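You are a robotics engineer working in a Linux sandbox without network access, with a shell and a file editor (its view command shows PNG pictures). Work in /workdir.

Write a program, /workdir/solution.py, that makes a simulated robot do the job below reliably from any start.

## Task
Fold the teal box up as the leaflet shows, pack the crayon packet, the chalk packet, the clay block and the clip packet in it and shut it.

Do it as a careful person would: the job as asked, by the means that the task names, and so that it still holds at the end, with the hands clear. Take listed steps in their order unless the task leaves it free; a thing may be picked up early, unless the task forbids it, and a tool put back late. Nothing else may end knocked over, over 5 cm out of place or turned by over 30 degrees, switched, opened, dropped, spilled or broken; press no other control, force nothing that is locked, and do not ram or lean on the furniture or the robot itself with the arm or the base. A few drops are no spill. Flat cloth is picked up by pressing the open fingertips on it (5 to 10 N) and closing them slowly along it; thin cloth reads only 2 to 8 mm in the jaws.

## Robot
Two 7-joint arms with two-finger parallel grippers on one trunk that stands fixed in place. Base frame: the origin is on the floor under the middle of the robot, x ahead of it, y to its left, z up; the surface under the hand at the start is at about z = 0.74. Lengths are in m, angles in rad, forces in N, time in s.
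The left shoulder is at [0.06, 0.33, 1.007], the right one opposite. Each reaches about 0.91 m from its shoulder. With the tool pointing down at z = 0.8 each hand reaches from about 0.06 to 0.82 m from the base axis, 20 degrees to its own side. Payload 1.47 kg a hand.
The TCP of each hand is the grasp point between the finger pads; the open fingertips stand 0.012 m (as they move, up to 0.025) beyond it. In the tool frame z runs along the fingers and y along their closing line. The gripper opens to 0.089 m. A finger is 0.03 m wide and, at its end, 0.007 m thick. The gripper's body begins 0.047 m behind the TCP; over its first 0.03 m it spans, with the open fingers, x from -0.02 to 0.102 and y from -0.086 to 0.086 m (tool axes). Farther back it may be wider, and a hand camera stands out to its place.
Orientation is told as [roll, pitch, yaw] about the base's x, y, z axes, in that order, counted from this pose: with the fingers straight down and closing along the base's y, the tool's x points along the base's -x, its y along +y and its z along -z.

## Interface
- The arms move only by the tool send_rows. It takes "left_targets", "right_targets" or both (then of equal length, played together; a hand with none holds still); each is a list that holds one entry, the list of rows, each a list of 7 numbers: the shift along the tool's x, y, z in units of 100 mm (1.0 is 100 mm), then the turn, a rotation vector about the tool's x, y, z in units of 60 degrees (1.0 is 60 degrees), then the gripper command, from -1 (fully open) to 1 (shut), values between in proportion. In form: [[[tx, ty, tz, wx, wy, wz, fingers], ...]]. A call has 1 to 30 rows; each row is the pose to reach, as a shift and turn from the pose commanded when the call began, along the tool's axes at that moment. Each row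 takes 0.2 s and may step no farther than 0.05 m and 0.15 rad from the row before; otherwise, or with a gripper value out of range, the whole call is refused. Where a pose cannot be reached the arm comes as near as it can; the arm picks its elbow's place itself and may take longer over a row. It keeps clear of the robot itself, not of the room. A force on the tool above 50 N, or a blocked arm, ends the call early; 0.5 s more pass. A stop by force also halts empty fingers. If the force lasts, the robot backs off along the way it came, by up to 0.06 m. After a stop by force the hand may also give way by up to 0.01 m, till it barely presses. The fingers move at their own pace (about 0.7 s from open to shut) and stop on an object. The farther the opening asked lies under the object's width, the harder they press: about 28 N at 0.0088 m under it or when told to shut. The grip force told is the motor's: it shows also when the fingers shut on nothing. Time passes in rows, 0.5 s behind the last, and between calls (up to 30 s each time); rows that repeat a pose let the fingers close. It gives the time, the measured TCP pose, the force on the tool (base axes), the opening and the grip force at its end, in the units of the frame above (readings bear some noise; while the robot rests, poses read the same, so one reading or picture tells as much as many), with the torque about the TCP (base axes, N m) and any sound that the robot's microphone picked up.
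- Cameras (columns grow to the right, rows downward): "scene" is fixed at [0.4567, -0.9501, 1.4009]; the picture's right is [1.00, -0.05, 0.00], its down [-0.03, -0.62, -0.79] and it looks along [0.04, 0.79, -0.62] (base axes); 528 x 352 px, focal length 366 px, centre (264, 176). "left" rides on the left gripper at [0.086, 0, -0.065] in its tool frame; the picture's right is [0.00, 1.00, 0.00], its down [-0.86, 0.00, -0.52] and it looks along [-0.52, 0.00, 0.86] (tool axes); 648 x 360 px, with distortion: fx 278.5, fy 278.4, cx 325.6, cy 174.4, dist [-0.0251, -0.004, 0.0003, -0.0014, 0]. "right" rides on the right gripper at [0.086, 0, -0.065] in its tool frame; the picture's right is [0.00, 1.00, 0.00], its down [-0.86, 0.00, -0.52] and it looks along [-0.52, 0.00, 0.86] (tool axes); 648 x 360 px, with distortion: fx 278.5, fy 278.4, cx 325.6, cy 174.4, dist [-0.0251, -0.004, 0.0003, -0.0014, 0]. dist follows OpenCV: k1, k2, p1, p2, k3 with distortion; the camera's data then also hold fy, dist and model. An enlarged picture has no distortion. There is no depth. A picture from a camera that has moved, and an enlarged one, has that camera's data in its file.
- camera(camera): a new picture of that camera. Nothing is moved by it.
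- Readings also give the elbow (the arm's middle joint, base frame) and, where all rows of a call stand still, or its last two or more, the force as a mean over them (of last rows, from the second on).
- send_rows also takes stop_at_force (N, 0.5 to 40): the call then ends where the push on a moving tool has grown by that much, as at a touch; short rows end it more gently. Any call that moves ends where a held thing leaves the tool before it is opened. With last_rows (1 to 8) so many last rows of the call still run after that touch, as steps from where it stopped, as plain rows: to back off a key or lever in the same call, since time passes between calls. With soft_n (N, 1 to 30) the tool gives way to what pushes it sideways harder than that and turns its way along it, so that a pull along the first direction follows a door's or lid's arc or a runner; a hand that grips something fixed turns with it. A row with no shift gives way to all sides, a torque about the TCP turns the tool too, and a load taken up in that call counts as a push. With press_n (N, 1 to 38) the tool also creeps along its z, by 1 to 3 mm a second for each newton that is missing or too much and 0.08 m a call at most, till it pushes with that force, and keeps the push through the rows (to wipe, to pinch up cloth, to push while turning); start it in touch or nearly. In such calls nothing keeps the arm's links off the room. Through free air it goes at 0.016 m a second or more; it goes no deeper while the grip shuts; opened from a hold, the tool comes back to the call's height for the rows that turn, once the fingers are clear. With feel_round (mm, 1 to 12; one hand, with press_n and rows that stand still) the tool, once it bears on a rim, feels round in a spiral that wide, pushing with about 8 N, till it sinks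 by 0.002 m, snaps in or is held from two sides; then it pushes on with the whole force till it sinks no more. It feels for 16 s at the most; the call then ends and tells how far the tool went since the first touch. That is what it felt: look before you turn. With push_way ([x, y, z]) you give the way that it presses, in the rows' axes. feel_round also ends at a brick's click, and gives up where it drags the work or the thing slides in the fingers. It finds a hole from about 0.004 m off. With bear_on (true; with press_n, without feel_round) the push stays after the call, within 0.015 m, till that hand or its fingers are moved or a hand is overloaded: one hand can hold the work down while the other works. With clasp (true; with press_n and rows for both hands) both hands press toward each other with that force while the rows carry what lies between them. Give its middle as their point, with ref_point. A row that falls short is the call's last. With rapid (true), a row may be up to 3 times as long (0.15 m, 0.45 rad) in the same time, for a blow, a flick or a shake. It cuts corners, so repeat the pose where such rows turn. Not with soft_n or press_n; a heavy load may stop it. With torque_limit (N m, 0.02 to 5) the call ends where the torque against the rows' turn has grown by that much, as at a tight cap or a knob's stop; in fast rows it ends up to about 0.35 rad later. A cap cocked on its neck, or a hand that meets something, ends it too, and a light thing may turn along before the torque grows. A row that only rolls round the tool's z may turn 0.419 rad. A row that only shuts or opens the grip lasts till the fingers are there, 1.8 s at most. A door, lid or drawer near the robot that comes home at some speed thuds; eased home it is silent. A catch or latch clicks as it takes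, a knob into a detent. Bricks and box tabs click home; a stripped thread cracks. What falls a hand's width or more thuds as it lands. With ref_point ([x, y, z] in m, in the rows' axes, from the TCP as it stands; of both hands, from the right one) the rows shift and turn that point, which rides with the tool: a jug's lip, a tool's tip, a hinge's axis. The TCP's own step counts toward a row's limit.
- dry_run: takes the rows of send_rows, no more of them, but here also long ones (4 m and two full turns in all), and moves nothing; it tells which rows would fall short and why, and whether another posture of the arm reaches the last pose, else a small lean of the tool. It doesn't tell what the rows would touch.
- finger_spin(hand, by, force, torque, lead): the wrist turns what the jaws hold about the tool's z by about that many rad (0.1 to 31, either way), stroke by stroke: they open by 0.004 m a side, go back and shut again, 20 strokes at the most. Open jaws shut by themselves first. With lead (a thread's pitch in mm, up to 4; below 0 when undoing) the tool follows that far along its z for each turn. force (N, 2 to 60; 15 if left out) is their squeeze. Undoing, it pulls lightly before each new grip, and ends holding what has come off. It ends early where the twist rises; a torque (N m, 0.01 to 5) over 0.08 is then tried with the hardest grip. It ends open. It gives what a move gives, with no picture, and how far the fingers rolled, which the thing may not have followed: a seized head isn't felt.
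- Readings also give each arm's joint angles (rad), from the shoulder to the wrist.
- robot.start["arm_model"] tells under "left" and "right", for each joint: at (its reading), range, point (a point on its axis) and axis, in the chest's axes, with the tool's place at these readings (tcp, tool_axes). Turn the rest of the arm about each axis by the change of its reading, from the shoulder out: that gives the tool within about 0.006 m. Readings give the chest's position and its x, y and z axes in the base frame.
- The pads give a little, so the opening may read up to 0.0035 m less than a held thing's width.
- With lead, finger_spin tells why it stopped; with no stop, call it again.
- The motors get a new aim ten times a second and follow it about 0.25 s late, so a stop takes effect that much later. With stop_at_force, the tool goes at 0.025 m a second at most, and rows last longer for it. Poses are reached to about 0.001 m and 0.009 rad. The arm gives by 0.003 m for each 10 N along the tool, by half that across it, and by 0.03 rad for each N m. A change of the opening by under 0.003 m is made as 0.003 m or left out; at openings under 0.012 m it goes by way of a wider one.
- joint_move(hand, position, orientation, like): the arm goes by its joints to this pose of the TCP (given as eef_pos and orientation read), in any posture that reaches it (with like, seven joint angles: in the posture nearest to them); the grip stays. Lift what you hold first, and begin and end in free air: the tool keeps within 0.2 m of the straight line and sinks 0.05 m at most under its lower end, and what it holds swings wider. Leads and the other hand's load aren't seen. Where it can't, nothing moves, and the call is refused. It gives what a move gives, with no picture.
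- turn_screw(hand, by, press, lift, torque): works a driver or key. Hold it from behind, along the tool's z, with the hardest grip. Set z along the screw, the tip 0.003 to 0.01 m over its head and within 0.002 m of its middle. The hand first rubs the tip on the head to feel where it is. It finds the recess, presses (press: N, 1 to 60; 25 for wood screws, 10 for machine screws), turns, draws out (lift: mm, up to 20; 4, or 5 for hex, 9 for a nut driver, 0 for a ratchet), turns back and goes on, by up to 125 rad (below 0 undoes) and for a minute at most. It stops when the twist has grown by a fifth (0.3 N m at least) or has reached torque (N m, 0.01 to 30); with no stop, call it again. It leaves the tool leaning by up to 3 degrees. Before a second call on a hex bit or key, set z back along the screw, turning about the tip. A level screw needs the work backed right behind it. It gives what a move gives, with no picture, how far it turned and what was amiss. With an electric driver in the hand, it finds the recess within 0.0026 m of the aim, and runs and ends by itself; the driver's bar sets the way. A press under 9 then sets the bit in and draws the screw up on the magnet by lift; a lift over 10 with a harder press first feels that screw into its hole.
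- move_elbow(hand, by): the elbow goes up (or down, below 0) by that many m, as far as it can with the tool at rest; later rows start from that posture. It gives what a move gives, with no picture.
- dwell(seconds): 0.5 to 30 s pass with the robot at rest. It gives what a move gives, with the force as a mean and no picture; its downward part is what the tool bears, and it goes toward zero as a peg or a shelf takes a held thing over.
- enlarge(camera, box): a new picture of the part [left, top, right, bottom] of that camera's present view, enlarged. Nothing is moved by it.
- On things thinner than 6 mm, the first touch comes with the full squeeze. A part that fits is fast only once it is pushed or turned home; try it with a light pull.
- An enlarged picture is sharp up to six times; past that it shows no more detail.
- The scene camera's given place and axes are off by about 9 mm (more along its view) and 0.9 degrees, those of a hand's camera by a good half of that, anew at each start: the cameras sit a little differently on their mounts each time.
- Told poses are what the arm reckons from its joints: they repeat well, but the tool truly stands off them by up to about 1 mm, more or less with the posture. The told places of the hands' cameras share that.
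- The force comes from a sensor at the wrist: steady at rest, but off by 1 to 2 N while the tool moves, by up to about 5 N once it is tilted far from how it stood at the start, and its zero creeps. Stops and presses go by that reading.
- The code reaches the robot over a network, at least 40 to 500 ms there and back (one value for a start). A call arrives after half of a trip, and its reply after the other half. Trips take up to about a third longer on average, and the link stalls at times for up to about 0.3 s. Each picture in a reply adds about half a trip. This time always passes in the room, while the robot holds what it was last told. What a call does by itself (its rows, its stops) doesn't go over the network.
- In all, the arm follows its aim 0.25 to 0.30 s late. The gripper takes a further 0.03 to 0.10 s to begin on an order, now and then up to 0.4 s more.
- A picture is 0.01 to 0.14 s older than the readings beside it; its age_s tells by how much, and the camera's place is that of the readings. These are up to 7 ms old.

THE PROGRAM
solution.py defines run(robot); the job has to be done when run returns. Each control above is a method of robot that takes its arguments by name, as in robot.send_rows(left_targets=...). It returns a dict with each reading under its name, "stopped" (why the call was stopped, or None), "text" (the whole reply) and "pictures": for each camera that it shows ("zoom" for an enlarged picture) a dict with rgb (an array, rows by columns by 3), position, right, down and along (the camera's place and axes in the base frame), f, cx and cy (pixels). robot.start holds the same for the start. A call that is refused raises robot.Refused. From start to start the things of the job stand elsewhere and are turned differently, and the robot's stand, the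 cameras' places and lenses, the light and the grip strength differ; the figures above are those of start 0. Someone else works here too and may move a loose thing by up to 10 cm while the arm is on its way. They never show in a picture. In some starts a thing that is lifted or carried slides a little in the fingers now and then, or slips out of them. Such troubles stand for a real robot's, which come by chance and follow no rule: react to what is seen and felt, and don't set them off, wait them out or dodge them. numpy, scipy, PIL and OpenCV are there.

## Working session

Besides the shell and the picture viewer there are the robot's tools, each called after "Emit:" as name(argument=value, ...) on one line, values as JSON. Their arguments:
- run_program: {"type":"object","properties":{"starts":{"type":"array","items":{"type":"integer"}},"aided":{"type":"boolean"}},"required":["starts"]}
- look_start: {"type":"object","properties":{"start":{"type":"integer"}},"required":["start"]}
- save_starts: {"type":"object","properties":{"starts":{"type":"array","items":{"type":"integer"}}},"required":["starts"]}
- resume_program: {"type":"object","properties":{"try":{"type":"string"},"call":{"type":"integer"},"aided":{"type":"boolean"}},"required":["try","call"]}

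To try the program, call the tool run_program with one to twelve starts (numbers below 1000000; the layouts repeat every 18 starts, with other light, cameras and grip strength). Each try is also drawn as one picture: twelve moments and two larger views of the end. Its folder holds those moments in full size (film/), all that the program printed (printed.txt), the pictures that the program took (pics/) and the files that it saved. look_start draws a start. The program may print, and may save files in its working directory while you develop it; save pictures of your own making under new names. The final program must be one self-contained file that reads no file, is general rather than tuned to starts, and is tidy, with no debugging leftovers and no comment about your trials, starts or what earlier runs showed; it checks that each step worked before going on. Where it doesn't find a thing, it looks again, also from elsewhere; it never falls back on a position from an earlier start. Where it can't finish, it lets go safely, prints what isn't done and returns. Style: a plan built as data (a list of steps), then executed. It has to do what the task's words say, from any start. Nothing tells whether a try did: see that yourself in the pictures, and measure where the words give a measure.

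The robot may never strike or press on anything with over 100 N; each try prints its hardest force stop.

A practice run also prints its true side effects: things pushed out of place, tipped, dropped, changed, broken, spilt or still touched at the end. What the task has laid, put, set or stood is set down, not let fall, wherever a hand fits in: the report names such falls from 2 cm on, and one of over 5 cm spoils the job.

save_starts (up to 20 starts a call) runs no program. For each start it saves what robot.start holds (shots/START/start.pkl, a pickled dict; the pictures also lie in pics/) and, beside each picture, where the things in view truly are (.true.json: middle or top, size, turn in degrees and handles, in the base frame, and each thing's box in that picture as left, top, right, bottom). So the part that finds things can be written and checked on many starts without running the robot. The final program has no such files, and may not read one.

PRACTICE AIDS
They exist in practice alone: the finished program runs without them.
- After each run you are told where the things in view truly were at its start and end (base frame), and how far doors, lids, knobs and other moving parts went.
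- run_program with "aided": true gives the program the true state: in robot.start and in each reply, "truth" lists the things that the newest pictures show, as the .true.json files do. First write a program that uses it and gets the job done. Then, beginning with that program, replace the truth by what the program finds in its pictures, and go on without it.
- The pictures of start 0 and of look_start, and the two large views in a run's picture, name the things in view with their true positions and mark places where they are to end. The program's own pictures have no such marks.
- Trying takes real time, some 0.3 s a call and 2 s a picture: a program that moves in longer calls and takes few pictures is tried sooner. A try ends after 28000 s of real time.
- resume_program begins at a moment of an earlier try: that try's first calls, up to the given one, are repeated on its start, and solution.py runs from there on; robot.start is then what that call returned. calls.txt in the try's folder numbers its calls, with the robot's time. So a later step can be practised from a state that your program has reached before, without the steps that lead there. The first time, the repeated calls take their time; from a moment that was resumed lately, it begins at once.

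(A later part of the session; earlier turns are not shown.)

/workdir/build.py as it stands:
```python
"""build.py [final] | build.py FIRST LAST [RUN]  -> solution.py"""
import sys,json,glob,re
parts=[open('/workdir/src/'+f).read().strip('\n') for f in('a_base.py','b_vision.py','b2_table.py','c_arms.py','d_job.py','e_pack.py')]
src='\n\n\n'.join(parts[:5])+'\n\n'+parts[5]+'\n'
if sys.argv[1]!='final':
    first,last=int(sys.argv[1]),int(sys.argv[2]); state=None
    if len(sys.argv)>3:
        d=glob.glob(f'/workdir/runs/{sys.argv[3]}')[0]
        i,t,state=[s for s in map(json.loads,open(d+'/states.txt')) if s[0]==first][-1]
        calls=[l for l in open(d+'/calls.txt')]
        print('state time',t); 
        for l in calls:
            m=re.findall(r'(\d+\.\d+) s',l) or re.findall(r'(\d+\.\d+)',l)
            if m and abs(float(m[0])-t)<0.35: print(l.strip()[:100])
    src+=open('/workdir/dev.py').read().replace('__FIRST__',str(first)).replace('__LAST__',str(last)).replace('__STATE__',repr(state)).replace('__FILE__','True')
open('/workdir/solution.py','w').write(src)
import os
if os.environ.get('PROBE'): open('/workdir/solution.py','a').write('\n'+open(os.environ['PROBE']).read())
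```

```bash
cd /workdir && ls && cat runs/046_start9/log.txt | tail -80 && cat runs/046_start9/printed.txt | tail -30
```

```text
body.py
build.py
dev.py
ed.py
head.py
lib0.py
lib1.py
main.py
mock.py
mont.py
p1.py
pics
rect.py
res.py
runs
sh.sh
shots
solution.py
src
start0
t1.py
t10.py
t11.py
t2.py
t3.py
t4.py
t5.py
t6.py
t7.py
t8.py
t9.py
tail.py
topv.py
truthlib.py
v
vt.py
 291 STEP 8 fold the front wall up #0
 293    release:851 l 84.4 179.1 81.3 w10.1 F 1 1 0   lfe88 lbe88 rbe87 ls85
 298  LOOK #1 523.2 -67.0 -1.6 | 2.2 0.0 0.4 | e0.26 n213 m0 
 302    hold:830 r 0.5 -41.4 14.2 w29.7 F 0 0 0   rs87 rfe87
 303    hold:837 r 1.0 -41.2 9.6 w30.1 F -2 -0 14 off9  
 305    hold:840 r 0.8 -41.2 9.4 w31.1 F -3 1 27 off18  
 305  LOOK #2 523.5 -66.8 -1.6 | 2.5 0.2 0.4 | e0.26 n199 m0 
 308    prise:894 l -0.6 184.9 2.6 w36.0 F -3 2 7 off4  
 309    prise:897 l -1.4 178.4 2.9 w36.0 F -1 3 0   
 314    prise:899 l -0.4 142.7 54.0 w35.7 F 0 1 -0   wt14
 316    prise:903 l -0.9 184.5 29.7 w35.7 F -0 1 -0   
 320    raise_front:1009 l 0.2 132.8 46.5 w36.4 F -0 5 1   iw13 wt44 fw13
 323    raise_front:1010 l 0.3 144.5 32.5 w2.8 F 1 -2 0 off3  iw17 wt48 fw9
 327    raise_front:1013 l -0.3 88.6 82.1 w3.2 F -2 5 -6   iw-3 wt10 fw83 rfe89
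 328     >> stopped in row 5 (right hand): the force on the tool passed its limit at 50 N (the readings are from after the stop); the commanded pose is now the me
 330    _go_on:605 r 0.8 -43.5 9.0 w31.5 F -3 -2 30 off18  iw5 wt24 fw50 rfe87
 330    raise_front:1014 l 0.2 114.9 74.5 w30.1 F 0 1 -1  STOP 
 330 FAILED 8 Failed('the left hand was stopped: stopped in row 5 (right hand): the force on the tool passed its limit at 50 N (the readings are from after the stop); the commanded pose is now the measured one')
 332    let_go:1246 l 0.1 114.3 74.6 w36.0 F -0 1 -1   
 332    let_go:1247 l -0.8 114.6 95.0 w36.0 F -0 1 -1   
 334     >> held thing in row 4 (right hand):
 335    _go_on:610 r -0.4 -42.3 79.2 w29.7 F 0 -0 -0   
 335    release:851 r -0.4 -42.3 79.2 w29.7 F 0 -0 -0   
Could not fold the front wall up: the left hand was stopped: stopped in row 5 (right hand): the force on the tool passed its limit at 50 N (the readings are from after the stop); the commanded pose is now the measured one
Traceback (most recent call last):
  File "solution.py", line 1420, in run
    _run(_wrap_robot(robot))
    ~~~~^^^^^^^^^^^^^^^^^^^^
  File "solution.py", line 1315, in run
    if not achieve(job, step):
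           ~~~~~~~^^^^^^^^^^^
  File "solution.py", line 1300, in achieve
    job.recover()
    ~~~~~~~~~~~^^
  File "solution.py", line 1256, in recover
    self.make_room(self.room)
    ~~~~~~~~~~~~~~^^^^^^^^^^^
  File "solution.py", line 857, in make_room
    goal = self.table.best_place(room)
           ^^^^^^^^^^^^^^^^^^^^^
AttributeError: 'NoneType' object has no attribute 'best_place'
```

```bash
cd /workdir && wc -l src/*.py dev.py build.py && cat src/a_base.py src/c_arms.py
```

```text
  102 src/a_base.py
  118 src/b2_table.py
  279 src/b_vision.py
  144 src/c_arms.py
  455 src/d_job.py
  216 src/e_pack.py
   15 src/survey_main.py
  102 dev.py
   18 build.py
 1449 total
"""Fold a roll-end mailer box, pack four packets in it and shut it.

Lengths are in mm and angles in degrees. The box frame has its origin on the table under the
middle of the box's base; U points to the box's left side, V to its front, Z up.
"""
import re
from collections import namedtuple

import cv2
import numpy as np
from scipy import ndimage
from scipy.optimize import least_squares
from scipy.spatial.transform import Rotation

U, V, Z = np.eye(3)
HANDS = ("left", "right")
OTHER = {"left": "right", "right": "left"}
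SHOULDER = {"left": np.array([60.0, 330.0, 1007.0]), "right": np.array([60.0, -330.0, 1007.0])}
TABLE = 740.0
OPEN = 89.0
FINGER_HALF_WIDTH = 14.5
FINGER_END = 4.3


class Failed(Exception):
    """A step did not work, and trying again did not help."""


# ---------------------------------------------------------------- geometry

def unit(vector):
    return np.asarray(vector, float) / np.linalg.norm(vector)


def turn(axis, angle):
    return Rotation.from_rotvec(unit(axis) * np.radians(angle)).as_matrix()


def frame(axes, origin):
    pose = np.eye(4)
    pose[:3, :3], pose[:3, 3] = axes, origin
    return pose


def table_frame(x, y, yaw):
    return frame(turn(Z, yaw), (x, y, TABLE))


def carry(pose, points):
    return np.asarray(points, float) @ pose[:3, :3].T + pose[:3, 3]


def shifted(pose, step):
    return frame(pose[:3, :3], pose[:3, 3] + step)


def bearing(vector):
    return np.degrees(np.arctan2(vector[1], vector[0]))


def heading(angle):
    return turn(Z, angle) @ U


def wrapped(angle, period=360):
    return (angle + period / 2) % period - period / 2


def raised(outward, angle):
    """The direction that stands `angle` above `outward`."""
    return outward * np.cos(np.radians(angle)) + Z * np.sin(np.radians(angle))


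def aim(camera, lean=(0, 0, 0)):
    """Tool axes: fingers down, the camera toward `camera`, the wrist tilted by the vector `lean`."""
    upright = np.column_stack([unit(camera), np.cross(unit(camera), Z), -Z])
    return Rotation.from_rotvec(np.radians(np.cross(Z, lean))).as_matrix() @ upright


def unaim(axes):
    """The camera's bearing and the lean from which `aim` makes these axes."""
    up = -axes[:, 2]
    flat = np.hypot(up[0], up[1])
    lean = np.array([up[0], up[1], 0.0]) / max(flat, 1e-9) * np.degrees(np.arctan2(flat, up[2]))
    return bearing(Rotation.from_rotvec(-np.radians(np.cross(Z, lean))).apply(axes[:, 0])), lean


def tip(width):
    """The point midway between the fingertips, in the tool frame; they swing forward as they close."""
    return Z * (np.sqrt(55 ** 2 - (width / 2 - 9) ** 2) - 30)


def pad(axes, side, width, thickness=0.0):
    """The tip of the finger toward `side`: its pad's edge, or with `thickness` its back's."""
    return tip(width) + V * np.sign(axes[:, 1] @ side) * (width / 2 + thickness)


def flank(axes, side, width):
    """The point between the fingertips' narrow ends that face toward `side`."""
    return tip(width) + U * np.sign(round(axes[:, 0] @ side, 3)) * FINGER_HALF_WIDTH


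# ---------------------------------------------------------------- arms

class Arms:
    """Turns paths of (pose, opening) into rows, and keeps the poses that the robot counts from."""

    def __init__(self, robot):
        self.robot = robot
        self.reply = robot.start
        self.aimed = {hand: self.pose(hand) for hand in HANDS}
        self.opening = {hand: min(OPEN, self.width(hand)) for hand in HANDS}
        self.pressing = {}
        self.clicks = 0

    def pose(self, hand):
        axes = Rotation.from_euler("xyz", self.reply[hand + "_orientation"]).as_matrix()
        return frame(axes @ np.diag([-1.0, 1.0, -1.0]), 1000 * np.array(self.reply[hand + "_eef_pos"]))

    def width(self, hand):
        return 1000 * self.reply[hand + "_gripper_width"]

    def force(self, hand):
        return np.array(self.reply.get(hand + "_mean force", self.reply[hand + "_contact_force"]))

    def dwell(self, seconds):
        self.reply = self.robot.dwell(seconds=seconds)

    def move(self, hand, path, **options):
        return self.move_both({hand: path}, **options)

    def nudge(self, hand, step, **options):
        return self.move(hand, [(shifted(self.aimed[hand], step), self.opening[hand])], **options)

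    def grip(self, hand, opening):
        self.move(hand, [(self.aimed[hand], opening)], rest=3)
        return self.width(hand)

    def move_both(self, paths, speed=200, wait=0, rest=0, **options):
        """Follows the paths side by side. Tells whether they were followed to their ends."""
        last = {hand: (self.aimed[hand], self.opening[hand]) for hand in paths}
        rows = [last] * wait
        for waypoints in zip(*paths.values()):
            goal = dict(zip(paths, waypoints))
            count = max(self._row_count(last[hand][0], goal[hand][0], speed) for hand in paths)
            rows += [{hand: self._between(last[hand], goal[hand], (i + 1) / count) for hand in paths}
                     for i in range(count)]
            last = goal
        return self._play(rows + [last] * rest, options)

    @staticmethod
    def _row_count(start, end, speed):
        angle = Rotation.from_matrix(start[:3, :3].T @ end[:3, :3]).magnitude()
        distance = np.linalg.norm(end[:3, 3] - start[:3, 3])
        return max(1, int(np.ceil(max(distance / (0.2 * speed), angle / 0.145) - 1e-6)))

    @staticmethod
    def _between(start, end, part):
        (first, first_width), (second, second_width) = start, end
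        swing = Rotation.from_matrix(first[:3, :3].T @ second[:3, :3]).as_rotvec()
        axes = first[:3, :3] @ Rotation.from_rotvec(swing * part).as_matrix()
        return (frame(axes, first[:3, 3] + part * (second[:3, 3] - first[:3, 3])),
                first_width + part * (second_width - first_width))

    def _row(self, hand, pose, opening):
        step = np.linalg.inv(self.aimed[hand]) @ pose
        swing = Rotation.from_matrix(step[:3, :3]).as_rotvec(degrees=True)
        return [float(x) for x in (*step[:3, 3] / 100, *swing / 60, np.clip(1 - 2 * opening / OPEN, -1, 1))]

    def _play(self, rows, options):
        while rows:
            count = 0
            for row in rows[:30]:
                if count and max(np.linalg.norm(self._row(hand, *row[hand])[3:6]) for hand in row) > 2.8:
                    break
                count += 1
            targets = {hand + "_targets": [[self._row(hand, *row[hand]) for row in rows[:count]]]
                       for hand in rows[0]}
            self.reply = self.robot.send_rows(**targets, **options)
            self.clicks += sum(line.count("click") for line in self.reply["text"].splitlines() if "heard" in line)
            if self.reply["stopped"]:
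                return self._go_on(rows, count, options)
            for hand, (pose, opening) in rows[count - 1].items():
                self.aimed[hand], self.opening[hand] = pose, opening
                if "press_n" in options or f"{hand} hand out of reach" in self.reply["text"]:
                    self.recount(hand)
            rows = rows[count:]
        return True

    def _go_on(self, rows, count, options):
        """After a stop both hands count from where they stand, so a holding hand has to press again.

        Card that slips off the fingers also stops a call; the path then simply goes on.
        """
        found = re.search(r"row (\d+)", self.reply["text"])
        stop = min(int(found.group(1)), count) - 1 if found else 0
        harmless = "held thing" in self.reply["stopped"]
        reply = self.reply
        self.aimed = {hand: self.pose(hand) for hand in HANDS}
        for hand, (_, opening) in rows[stop].items():
            self.opening[hand] = opening
        for hand, (_, pressed) in self.pressing.items():
            if hand not in rows[0]:
                self.move(hand, [(pressed, self.opening[hand])], speed=40)
        if not harmless:
            self.reply = reply
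            return False
        paths = {hand: [row[hand] for row in rows[stop:]] for hand in rows[0]}
        return self.move_both(paths, speed=240, **options)

    def _swing(self, hand, goal):
        """The turn about the vertical to the goal's bearing that keeps the last joint in range."""
        start = self.aimed[hand]
        swing = unaim(goal[:3, :3])[0] - unaim(start[:3, :3])[0]
        arm_swing = bearing(goal[:3, 3] - SHOULDER[hand]) - bearing(start[:3, 3] - SHOULDER[hand])
        joint = np.degrees(self.reply[hand + "_joint angles"][6])
        sense = 1 if hand == "left" else -1
        return min(swing + 360 * np.arange(-2, 3), key=lambda s: abs(joint + sense * (s - arm_swing)))

    def travel(self, hand, goal, opening, height=120, speed=230):
        """Goes up to `height` above the table, across, and down to the goal."""
        start = self.aimed[hand]
        (first, first_lean), (_, lean) = unaim(start[:3, :3]), unaim(goal[:3, :3])
        swing = self._swing(hand, goal)
        here, there = (np.append(pose[:2, 3], max(pose[2, 3], TABLE + height)) for pose in (start, goal))
        angle = np.hypot(swing, np.linalg.norm(lean - first_lean))
        count = int(max(np.linalg.norm(there - here) / (0.19 * speed), angle / 7.8)) + 1
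        path = [(frame(start[:3, :3], here), self.opening[hand])] if here[2] > start[2, 3] else []
        for part in np.arange(1, count + 1) / count:
            axes = aim(heading(first + part * swing), first_lean + part * (lean - first_lean))
            path.append((frame(axes, here + part * (there - here)), opening))
        if not self.move(hand, path + [(goal, opening)], speed=speed):
            raise Failed(f"the {hand} hand met something on its way")
        if self.recount(hand):
            self.move(hand, [(goal, opening)], speed=60)

    def recount(self, hand):
        """Counts from where the hand stands if that is off its aim. Tells whether it was."""
        aimed, pose = self.aimed[hand], self.pose(hand)
        if Rotation.from_matrix(aimed[:3, :3].T @ pose[:3, :3]).magnitude() > 0.04:
            self.aimed[hand] = pose
        elif np.linalg.norm(pose[:3, 3] - aimed[:3, 3]) > 2.2:
            self.aimed[hand] = frame(aimed[:3, :3], pose[:3, 3])
        return self.aimed[hand] is not aimed
```

```bash
cd /workdir && cat src/d_job.py
```

```text
# ---------------------------------------------------------------- the job

Hold = namedtuple("Hold", "hand spot lean width camera", defaults=(30, None))
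Crease = namedtuple("Crease", "prise_at push_at camera push rest lean dwell")
# The outline that has to be clear, and points (u, v, limit) that must not lie too far from the left
# shoulder or too near to the right one.
Room = namedtuple("Room", "outline left_reaches right_reaches")

CREASES = {
    "side": Crease(50, -20, -V, 161, 84, 12, 8),
    "wing": Crease(-215, -262, -V, 166, 89, 12, 5),
    "flap": Crease(0, 0, U, 120, 57, 20, 3),
}
ROOM_FOR_FRONT = Room([(115, 234), (195, 150), (195, -150), (155, -290), (95, -361), (-95, -361), (-155, -290),
                       (-195, -150), (-195, 150), (-115, 234)], [(0, 50, 690)], [(-190, -20, 185)])
ROOM_FOR_WING = Room([(125, 120), (150, 60), (195, -170), (195, -300), (95, -361), (-95, -361), (-155, -290),
                      (-125, 120)], [(-45, -180, 770)], [(0, -200, 200)])
ROOM_FOR_LID = Room([(125, 120), (150, 60), (130, -300), (95, -390), (-95, -390), (-195, -300), (-195, -170),
                     (-125, 120)], [(48, -38, 690), (50, -180, 770)], [(-190, -262, 200), (-152, -215, 200)])
DRAG = (Hold("left", (0, 40), 25 * V), Hold("right", (0, -220), -25 * V, 30, -V))
OVERVIEW = {"left": (480, 230, 1090), "right": (460, -230, 1090)}
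CALIBRATION = {"right": ((V, (0, -150, 170)), (U, (0, -20, 150)), (-V, (0, -170, 170))),
               "left": ((V, (0, 190, 170)), (-V, (-20, 120, 190)), (U, (-20, 110, 150)))}
FRONT = ("front wall", "wall top", "inner wall")
FRONT_STATES = {"rolled": (90, 85, 94), "raised": (42, 24, 3), "sprung": (51, 56, 38), "bent": (45, 45, 15),
                "curled": (0, 25, 8), "prised": (0, 12, 0), "flat": (0, 0, 0)}
BACK = ("back wall", "lid")
BACK_STATES = {"raised": (41, 6), "low": (33, 6), "high": (49, 8), "sagged": (22, 6), "lifted": (13, 6),
               "flat": (0, 0)}
LID_STATES = {"shut": (89, 92), "ajar": (85, 80), "gaping": (70, 60), "sprung": (50, 45), "pushed": (48, 25),
              "raised": (41, 6)}
MISMATCH_LIMIT = 900
CARRY = 70


class Job:
    def __init__(self, robot):
        self.robot, self.arms = robot, Arms(robot)
        self.mounts = {hand: Mount() for hand in HANDS}
        self.box = None
        self.states = []    # how the panels being folded may have come to stand
        self.doubt = {}     # how far the panels' angles may be off
        self.table = self.room = self.home = None
        self.held = self.carried = None
        self.push = {}

    def at(self, axes, point, anchor=(0, 0, 0)):
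        """The tool pose that brings the tool's `anchor` to a point of the box frame."""
        return self.box.pose @ frame(axes, np.asarray(point, float) - axes @ anchor)

    def way(self, direction):
        return self.box.pose[:3, :3] @ direction

    def in_box(self, points):
        return carry(np.linalg.inv(self.box.pose), points)

    def follow(self, hand, path, **options):
        if not self.arms.move(hand, path, **options):
            raise Failed(f"the {hand} hand was stopped: {self.arms.reply['stopped']}")

    def has_card(self, hand):
        return 1 < self.arms.width(hand) < 6

    @property
    def lid_is_up(self):
        return self.box.angles["back wall"] > 10

    # ------------------------------------------------------------ looking

    def view(self, hand):
        return View(self.robot.camera(camera=hand)["pictures"][hand], self.mounts[hand])

    def overview(self, hand, shift=(0, 0, 0)):
        self.arms.travel(hand, frame(aim(U, -31 * U), np.add(OVERVIEW[hand], shift)), OPEN, height=300)
        return self.view(hand)

    def stand_by(self, hand, hold=None):
        """Takes a hand to its own end of the box, from where it sees the box."""
        hold = hold or self.held
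        if hand == "left":
            pose = self.at(aim(U, 20 * V), (75, 135, 200))
        elif self.lid_is_up:
            pose = self.at(aim(-V), (0, -260, 260))
        else:
            pose = self.at(aim(-V), (0, min(-170, hold.spot[1] - 160) if hold else -170, 170))
        self.arms.travel(hand, pose, OPEN, height=260 if self.lid_is_up and hand == "right" else 170)

    def begin(self, names, states):
        """Notes which panels are about to be folded, and how they may come to stand."""
        self.states = [dict(zip(names, state)) for state in states]
        self.doubt.update(dict.fromkeys(names, 10))

    def finish(self, doubt):
        for name in self.states[0]:
            self.doubt[name] = doubt
        self.doubt = {name: value for name, value in self.doubt.items() if value}
        self.states = []

    def fit(self, box, view, slack):
        guesses = [box, *map(box.folded, self.states)]
        if self.states:
            box = guesses[np.argmin([mismatch(guess, view) + 15 * index for index, guess in enumerate(guesses)])]
        return fit_box(box, [view], self.doubt, (slack, slack / 2, slack / 4, 3), slack)

    def search(self, view, yaws):
        box = search_box(self.box and self.box.angles, view, yaws)
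        return box and self.fit(box, view, 30)

    def fits(self, box, view, leeway=1):
        return box is not None and box.error < 1.5 * leeway and mismatch(box, view) < MISMATCH_LIMIT * leeway

    def sees_box(self, view):
        """Brings the box up to date from a picture, if that shows it well enough."""
        box = self.fit(self.box, view, 16)
        if not self.fits(box, view):
            box = self.search(view, self.box.place[2] + np.arange(-40, 41, 10))
            if not self.fits(box, view):
                return False
        self.box = box
        return True

    def look(self, hand, expected=()):
        """Looks at the box; `expected` are the angles that the panels being folded should have now."""
        if expected:
            self.box.angles.update(zip(self.states[0], expected))
        if not self.sees_box(self.view(hand)):
            raise Failed("the box does not look as expected")

    def find_box(self):
        """Finds the box from above, wherever it lies. Gives the overviews, by hand."""
        for shift in ((0, 0, 0), (50, 80, 30), (-50, -100, 30)):
            views = {hand: self.overview(hand, shift) for hand in HANDS}
            for view in (views["right"], views["left"]):
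                box = self.search(view, np.arange(0, 360, 15))
                if self.fits(box, view, leeway=3):
                    self.box = box
                    return views
        raise Failed("the box was not found")

    def survey(self):
        """Finds the blank, and from it how each camera sits on its hand."""
        self.mounts = {hand: Mount() for hand in HANDS}
        overviews, places = self.find_box(), {}
        for hand, spots in CALIBRATION.items():
            views = [overviews[hand]]
            for camera, point in spots:
                self.arms.travel(hand, frame(aim(camera), carry(self.box.pose, point)), OPEN)
                views.append(self.view(hand))
            box = fit_box(self.box, views, {}, (20, 10, 5, 3, 3), mount=self.mounts[hand])
            if not all(self.fits(box, view) for view in views):
                raise Failed("the pictures of the blank do not agree")
            self.box, places[hand] = box, box.place
        if self.box.distance(places["right"]) > 12:
            raise Failed("the cameras do not agree")
        for hand in HANDS:
            self.mounts[hand].in_room[:2] = (places[OTHER[hand]] - places[hand])[:2] / 2
        self.table = TableMap(overviews.values())

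    # ------------------------------------------------------------ holding and sliding

    def bearing_on(self, hold, height):
        """The pose that has the holding fingers' lowest corner `height` above the table."""
        axes = aim(-hold.lean if hold.camera is None else hold.camera, hold.lean)
        return self.at(axes, (*hold.spot, height), flank(axes, hold.lean, hold.width))

    def hold(self, hold):
        """Presses the card to the table with one hand, and takes the other to where it can watch."""
        if hold is self.held:
            return
        self.release()
        hand, watcher = hold.hand, OTHER[hold.hand]
        self.stand_by(watcher, hold)

        def check_place():
            planned = self.box.place
            self.look(watcher)
            if self.box.distance(planned) > 15 or self.box.distance(self.home) > 35:
                raise Failed("the box has moved")

        self.arms.travel(hand, self.bearing_on(hold, 70), hold.width, height=110)
        check_place()
        free = self.bearing_on(hold, 8)
        self.follow(hand, [(free, hold.width)], speed=60, stop_at_force=8)
        unloaded = self.arms.force(hand)[2]
        # The arm yields away from its shoulder under load, so it presses slightly toward it.
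        down = -Z - 0.4 * unit((free[:3, 3] - SHOULDER[hand]) * (1, 1, 0))
        touching = shifted(free, -5 * Z)
        self.arms.pressing[hand] = (free, free)
        self.held = hold
        self.follow(hand, [(touching, hold.width), (shifted(touching, 8 * down), hold.width)], speed=25, rest=2)
        force = self.arms.force(hand)[2] - unloaded
        pressed = shifted(touching, (8 + np.clip((30 - force) / max(force / 7, 1.1), 0, 19)) * down)
        self.follow(hand, [(pressed, hold.width)], speed=25, rest=2)
        self.arms.pressing[hand] = (free, pressed)
        if self.arms.force(hand)[2] - unloaded < 15:
            raise Failed("the holding hand does not press")
        check_place()

    def release(self):
        self.held = None
        for hand in list(self.arms.pressing):
            free, _ = self.arms.pressing.pop(hand)
            opening = self.arms.opening[hand]
            self.arms.move(hand, [(free, opening), (shifted(free, 65 * Z), opening)], speed=80)

    def make_room(self, room):
        """Slides the box to where the hands have room around it and can reach it."""
        self.room = room
        self.release()
        goal = self.table.best_place(room)
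        for _ in range(6):
            self.stand_by("right")
            self.look("right")
            trouble = self.table.trouble(np.array([self.box.place, goal]), room)
            if trouble[0] < trouble[1] + 3 or self.box.distance(goal) < 6:
                self.home = self.box.place
                return
            self.slide(goal)
        raise Failed("the box does not slide into place")

    def slide(self, goal):
        """Drags the card with both hands, slowly, for it follows only friction."""
        def paths(height):
            return {hold.hand: [(self.bearing_on(hold, height), hold.width)] for hold in DRAG}

        for hold in DRAG:
            self.arms.travel(hold.hand, self.bearing_on(hold, 70), hold.width)
        if not self.arms.move_both(paths(8), speed=60, stop_at_force=8):
            raise Failed("a hand landed on something")
        start = self.box.place
        step = np.append(goal[:2] - start[:2], wrapped(goal[2] - start[2]))
        drag = paths(-3)
        for part in np.linspace(0, 1, 2 + int(self.box.distance(goal) / 20))[1:]:
            self.box = Box(start + part * step, self.box.angles)
            drag = {hand: drag[hand] + path for hand, path in paths(-3).items()}
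        self.arms.move_both(drag, speed=18)
        self.arms.move_both(paths(70), speed=120)

    # ------------------------------------------------------------ folding

    def prise(self, hand, edge, outward, camera, arc, force, width, away):
        """Presses a finger pad against a flat panel's edge, lifts the edge along the arc and lets it go."""
        axes = aim(camera, 6 * outward)
        finger = pad(axes, outward, width)
        self.arms.travel(hand, self.at(axes, edge + 6 * outward + 12 * Z, finger), width)
        beside = self.at(axes, edge + 6 * outward - 3 * Z, finger)
        self.follow(hand, [(beside, width)], speed=25, rest=1, stop_at_force=30)
        on_table = shifted(beside, (self.arms.pose(hand)[2, 3] - beside[2, 3] - 0.3) * Z)
        start = shifted(on_table, self.way(-8 * outward))
        self.follow(hand, [(on_table, width), (start, width)], speed=25)
        path = [(shifted(start, self.way(inward * -outward + up * Z)), width) for inward, up in arc]
        self.follow(hand, path, wait=7, press_n=force, push_way=list(start[:3, :3].T @ self.way(-outward)))
        overrun = (path[-1][0][:3, 3] - self.arms.pose(hand)[:3, 3]) @ self.way(outward)
        if overrun > 25:
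            raise Failed("the edge slipped off the finger")
        self.arms.nudge(hand, self.way(away), speed=80, rest=1)
        self.arms.recount(hand)

    def crease(self, name):
        """Folds a side, a wing or the flap so far over that it springs back to where it belongs."""
        hand, panel, crease = "right", PANELS[name], CREASES[name.split()[-1]]
        outward, length = panel.outward, panel.length
        across = 1 - np.abs(outward) - Z
        hinge = panel.hinge * np.abs(outward)
        axes = aim(crease.camera, crease.lean * outward)

        def touch(angle, extra=(0, 0, 0)):
            """The pad lifts the panel's edge first; past upright its tip pushes on the panel's back."""
            back = hinge + crease.push_at * across + CARD / 2 * (Z + raised(outward, angle - 90))
            edge = back + length * raised(outward, angle)
            if angle < 90 - crease.lean:
                point = edge + axes[:, 2] * min(14, edge[2] - 4)
            else:
                point = edge - 14 * raised(outward, angle)
            return self.at(axes, point + extra, pad(axes, outward, 30)), 30

        def sweep(first, last):
            return [touch(angle) for angle in np.linspace(first, last, int(abs(last - first) / 12) + 2)]

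        def bypass():
            """Goes round the holding hand."""
            if across[1]:
                point = hinge + (length + 5) * outward + 130 * Z + min(-130, self.held.spot[1] - 120) * V
                self.arms.travel(hand, self.at(aim(crease.camera), point), 44)

        self.begin([name], [[angle] for angle in sorted(range(0, 121, 10), key=lambda a: abs(a - crease.rest))])
        if self.box.angles[name] < crease.rest:
            bypass()
            start = max(18, self.box.angles[name])
            if self.box.angles[name] < 18:
                angles = np.radians([1.5, 3.5, 6, 9, 13, 17, 22, 27, 32, 37, 42])
                arc = zip(length * (1 - np.cos(angles)), length * np.sin(angles))
                self.prise(hand, hinge + crease.prise_at * across + length * outward, outward, crease.camera,
                           arc, 14, 44, 28 * outward - 10 * Z)
                self.follow(hand, [touch(start, 9 * outward)], speed=80)
            else:
                self.arms.travel(hand, touch(start, 12 * outward)[0], 30)
            for ear in (child for child in PANELS if PANELS[child].parent == name):
                self.box.angles[ear], self.doubt[ear] = -20, 15
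            push, end = self.push.get(name, crease.push), crease.rest - 10
            self.follow(hand, sweep(start, push), speed=80, rest=1)
            self.arms.dwell(crease.dwell)
            self.follow(hand, sweep(push, end) + [touch(end, 45 * Z)], speed=100)
            bypass()
            self.stand_by(hand)
            self.look(hand, [crease.rest + 4])
            lack = crease.rest - self.box.angles[name]
            if lack > 0:
                if lack < 20:
                    self.push[name] = min(push + 1.5 * (lack + 4), crease.push + 12)
                raise Failed(f"the {name} stands at only {self.box.angles[name]:.0f} degrees")
        self.finish(doubt=2)

    def twist_ear(self, name):
        """Takes an ear by its upper edge and turns it about its hinge, well past square."""
        hand, ear = "right", PANELS[name]
        outward = PANELS[ear.parent].outward
        sense = np.cross(outward, ear.outward)[2]
        axes = aim(-sense * V, 2 * outward)

        def grasp(angle, width, height=29):
            swing = turn(-axes[:, 2], sense * angle)
            return self.at(swing @ axes, ear.hinge - height * axes[:, 2] + 52 * swing @ ear.outward, tip(0)), width

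        self.begin([name], [[angle] for angle in range(-40, 91, 10)])
        start = max(self.box.angles[name], -20)
        self.arms.travel(hand, grasp(start, 56, 66)[0], 56)
        self.follow(hand, [grasp(start, 56)], speed=80, stop_at_force=8)
        self.follow(hand, [grasp(start, 0)], rest=3)
        if not self.has_card(hand):
            raise Failed(f"the {name} was missed")
        self.follow(hand, [grasp(angle, 0) for angle in np.linspace(start, 150, 23)], rest=25)
        kept = self.has_card(hand)
        self.follow(hand, [grasp(angle, 0) for angle in np.linspace(150, 90, 9)[1:]])
        self.follow(hand, [grasp(90, 24)], rest=1)
        self.follow(hand, [grasp(90, 24, 72)], speed=100)
        self.stand_by(hand)
        self.look(hand, [85])
        if self.box.angles[name] < 60 or not kept:
            raise Failed(f"the {name} did not fold in")
        self.box.angles[name] = 87
        self.finish(doubt=0)

    def raise_front(self):
        """Curls the inner wall up, takes it between the fingers and pulls the front wall up by it."""
        hand, hinge = "left", PANELS["front wall"].hinge

        def grasp(angle, lean, width=0, height=31):
            point = hinge + 53.1 * raised(V, angle) + (height - 2.5 * min(1, angle / 30)) * raised(V, 90 - lean)
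            return self.at(aim(U, lean * V), point, tip(0)), width

        self.begin(FRONT, FRONT_STATES.values())
        if self.box.angles["front wall"] > 25:
            return
        if self.box.angles["wall top"] < 9:
            heights = np.array([1.5, 3, 5, *range(8, 53, 4)])
            self.prise(hand, 196.5 * V, V, U, zip(0.0085 * heights ** 2, heights), 15, 36, 42 * V - 25 * Z)
        axes = aim(U, 15 * V)
        curl = [(self.at(axes, (0, v, z), pad(axes, V, 36)), 36)
                for v, z in ((206, 22), (203, 3), (192, 3), (187, 7), (181, 19), (171, 30), (159, 38), (149, 41))]
        self.arms.travel(hand, *curl[0], height=25 if self.box.angles["wall top"] < 9 else 110)
        self.follow(hand, curl[1:], speed=60, rest=1)
        self.follow(hand, [grasp(0, 15, 24, 40), grasp(0, 15, 16), grasp(0, 15)], rest=3)
        if not self.has_card(hand):
            raise Failed("the inner wall was missed")
        self.follow(hand, [grasp(angle, 15 - angle / 6) for angle in np.linspace(0, 90, 13)], speed=80, rest=5)
        self.follow(hand, [grasp(angle, 0) for angle in (80, 70, 60, 52)] + [grasp(52, 0, 30)], speed=80, rest=3)
        self.arms.nudge(hand, 45 * Z, speed=100)
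        self.stand_by(hand)
        self.look(hand, FRONT_STATES["raised"])
        if self.box.angles["front wall"] < 25:
            raise Failed("the front wall did not come up")

    def roll_front(self):
        """Pushes the front wall upright, rolls the inner wall down inside it and clicks its tabs home."""
        hand = "left"

        def stroke(*waypoints):
            return [(self.at(aim(U, lean * V), (0, v, z), pad(aim(U, lean * V), -V, width)), width)
                    for v, z, width, lean in waypoints]

        self.begin(FRONT, FRONT_STATES.values())
        if self.box.angles["front wall"] < 80:
            self.arms.clicks = 0
            self.arms.travel(hand, *stroke((160, 100, 0, 25))[0])
            self.follow(hand, stroke((150, 62, 0, 25)), speed=120)
            self.follow(hand, stroke((125, 62, 0, 25), (105, 68, 0, 25), (85, 70, 0, 28), (70, 72, 0, 30),
                                     (68, 72, 45, 30), (50, 67, 45, 30), (44, 57, 48, 22), (41, 46, 50, 15),
                                     (43, 33, 48, 10), (48, 21, 43, 5), (54, 11, 37, 0), (59, 5, 32, 0)),
                        speed=40, rest=1)
            for pinch in ((65, 5, 25, 0), (72, 6, 18, 0), (82, 8, 0, 0), (85, 12, 0, 0), (87, 16, 0, 0),
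                          (89, 20, 0, 0)):
                self.follow(hand, stroke(pinch), speed=50, rest=2)
                if self.arms.width(hand) < 13:
                    break
            self.follow(hand, stroke((68, 14, 30, 0)), speed=80, rest=1)
            self.follow(hand, stroke((68, 80, 30, 0)), speed=80)
            self.stand_by(hand)
            self.look(hand, FRONT_STATES["rolled"])
            if self.box.angles["front wall"] < 80:
                raise Failed("the inner wall sprang back")
        self.arms.travel(hand, self.at(aim(V), (0, 82, 64), tip(60)), 60, height=100)
        for height in (52, 46, 42):
            self.follow(hand, [(self.at(aim(V), (0, 82, height), tip(60)), 60)], speed=30, rest=2)
            if height < 50 and self.arms.clicks >= 2:
                break
        self.arms.nudge(hand, 40 * Z, speed=80)
        self.stand_by(hand)
        self.look(hand, FRONT_STATES["rolled"])
        if not self.arms.clicks or self.box.angles["front wall"] < 80:
            raise Failed("the tabs did not click home")
        self.box.angles.update(zip(FRONT, FRONT_STATES["rolled"]))
        self.finish(doubt=0)

    @staticmethod
    def on_lid(angle, reach):
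        """A point on the lid's outer face; the back wall takes up the first 90 degrees of `angle`."""
        return (PANELS["back wall"].hinge + 53.1 * raised(-V, min(angle, 90)) + reach * raised(-V, angle)
                + CARD / 2 * raised(-V, angle - 90))

    def raise_back(self):
        """Lifts lid and back wall by the flap, then pushes them upright to crease the back wall."""
        hand, pusher = "right", aim(-V, -25 * V)

        def grasp(angle, width=0, height=18):
            axes = aim(U, (angle - 20) * V)
            point = PANELS["back wall"].hinge + 215.5 * raised(-V, angle) - height * axes[:, 2]
            return self.at(axes, point, tip(0)), width

        def push(angle, extra=(0, 0, 0)):
            point = self.on_lid(angle, 162.5) + 28 * pusher[:, 2] if angle < 65 else self.on_lid(angle, 134.5)
            return self.at(pusher, point + extra, flank(pusher, V, 50)), 50

        self.begin(BACK, BACK_STATES.values())
        if not self.lid_is_up:
            self.arms.travel(hand, grasp(0, 46, 58)[0], 46)
            self.follow(hand, [grasp(0, 46)], speed=80, stop_at_force=8)
            self.follow(hand, [grasp(0)], rest=3)
            if not self.has_card(hand):
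                raise Failed("the flap was missed")
            self.follow(hand, [grasp(angle) for angle in np.linspace(0, 62, 11)], speed=120, rest=1)
            self.follow(hand, [grasp(angle) for angle in (50, 40, 30)] + [grasp(30, 50)], speed=100, rest=1)
            self.follow(hand, [grasp(30, 50, 65)], speed=100)
            self.box.angles.update(zip(BACK, BACK_STATES["lifted"]))
        start = self.box.angles["back wall"] + self.box.angles["lid"] - 2
        self.arms.travel(hand, push(start, -35 * V)[0], 50, height=220)
        self.follow(hand, [push(angle) for angle in np.linspace(start, 105, 13)], speed=120, rest=8)
        self.follow(hand, [push(angle) for angle in np.linspace(105, 40, 10)] + [push(40, -30 * V)], speed=150)
        self.release()
        self.stand_by(hand)
        self.stand_by("left")
        self.look("left", BACK_STATES["raised"])
        if self.box.angles["back wall"] < 25:
            raise Failed("the back wall did not stay up")
        self.finish(doubt=5)
```

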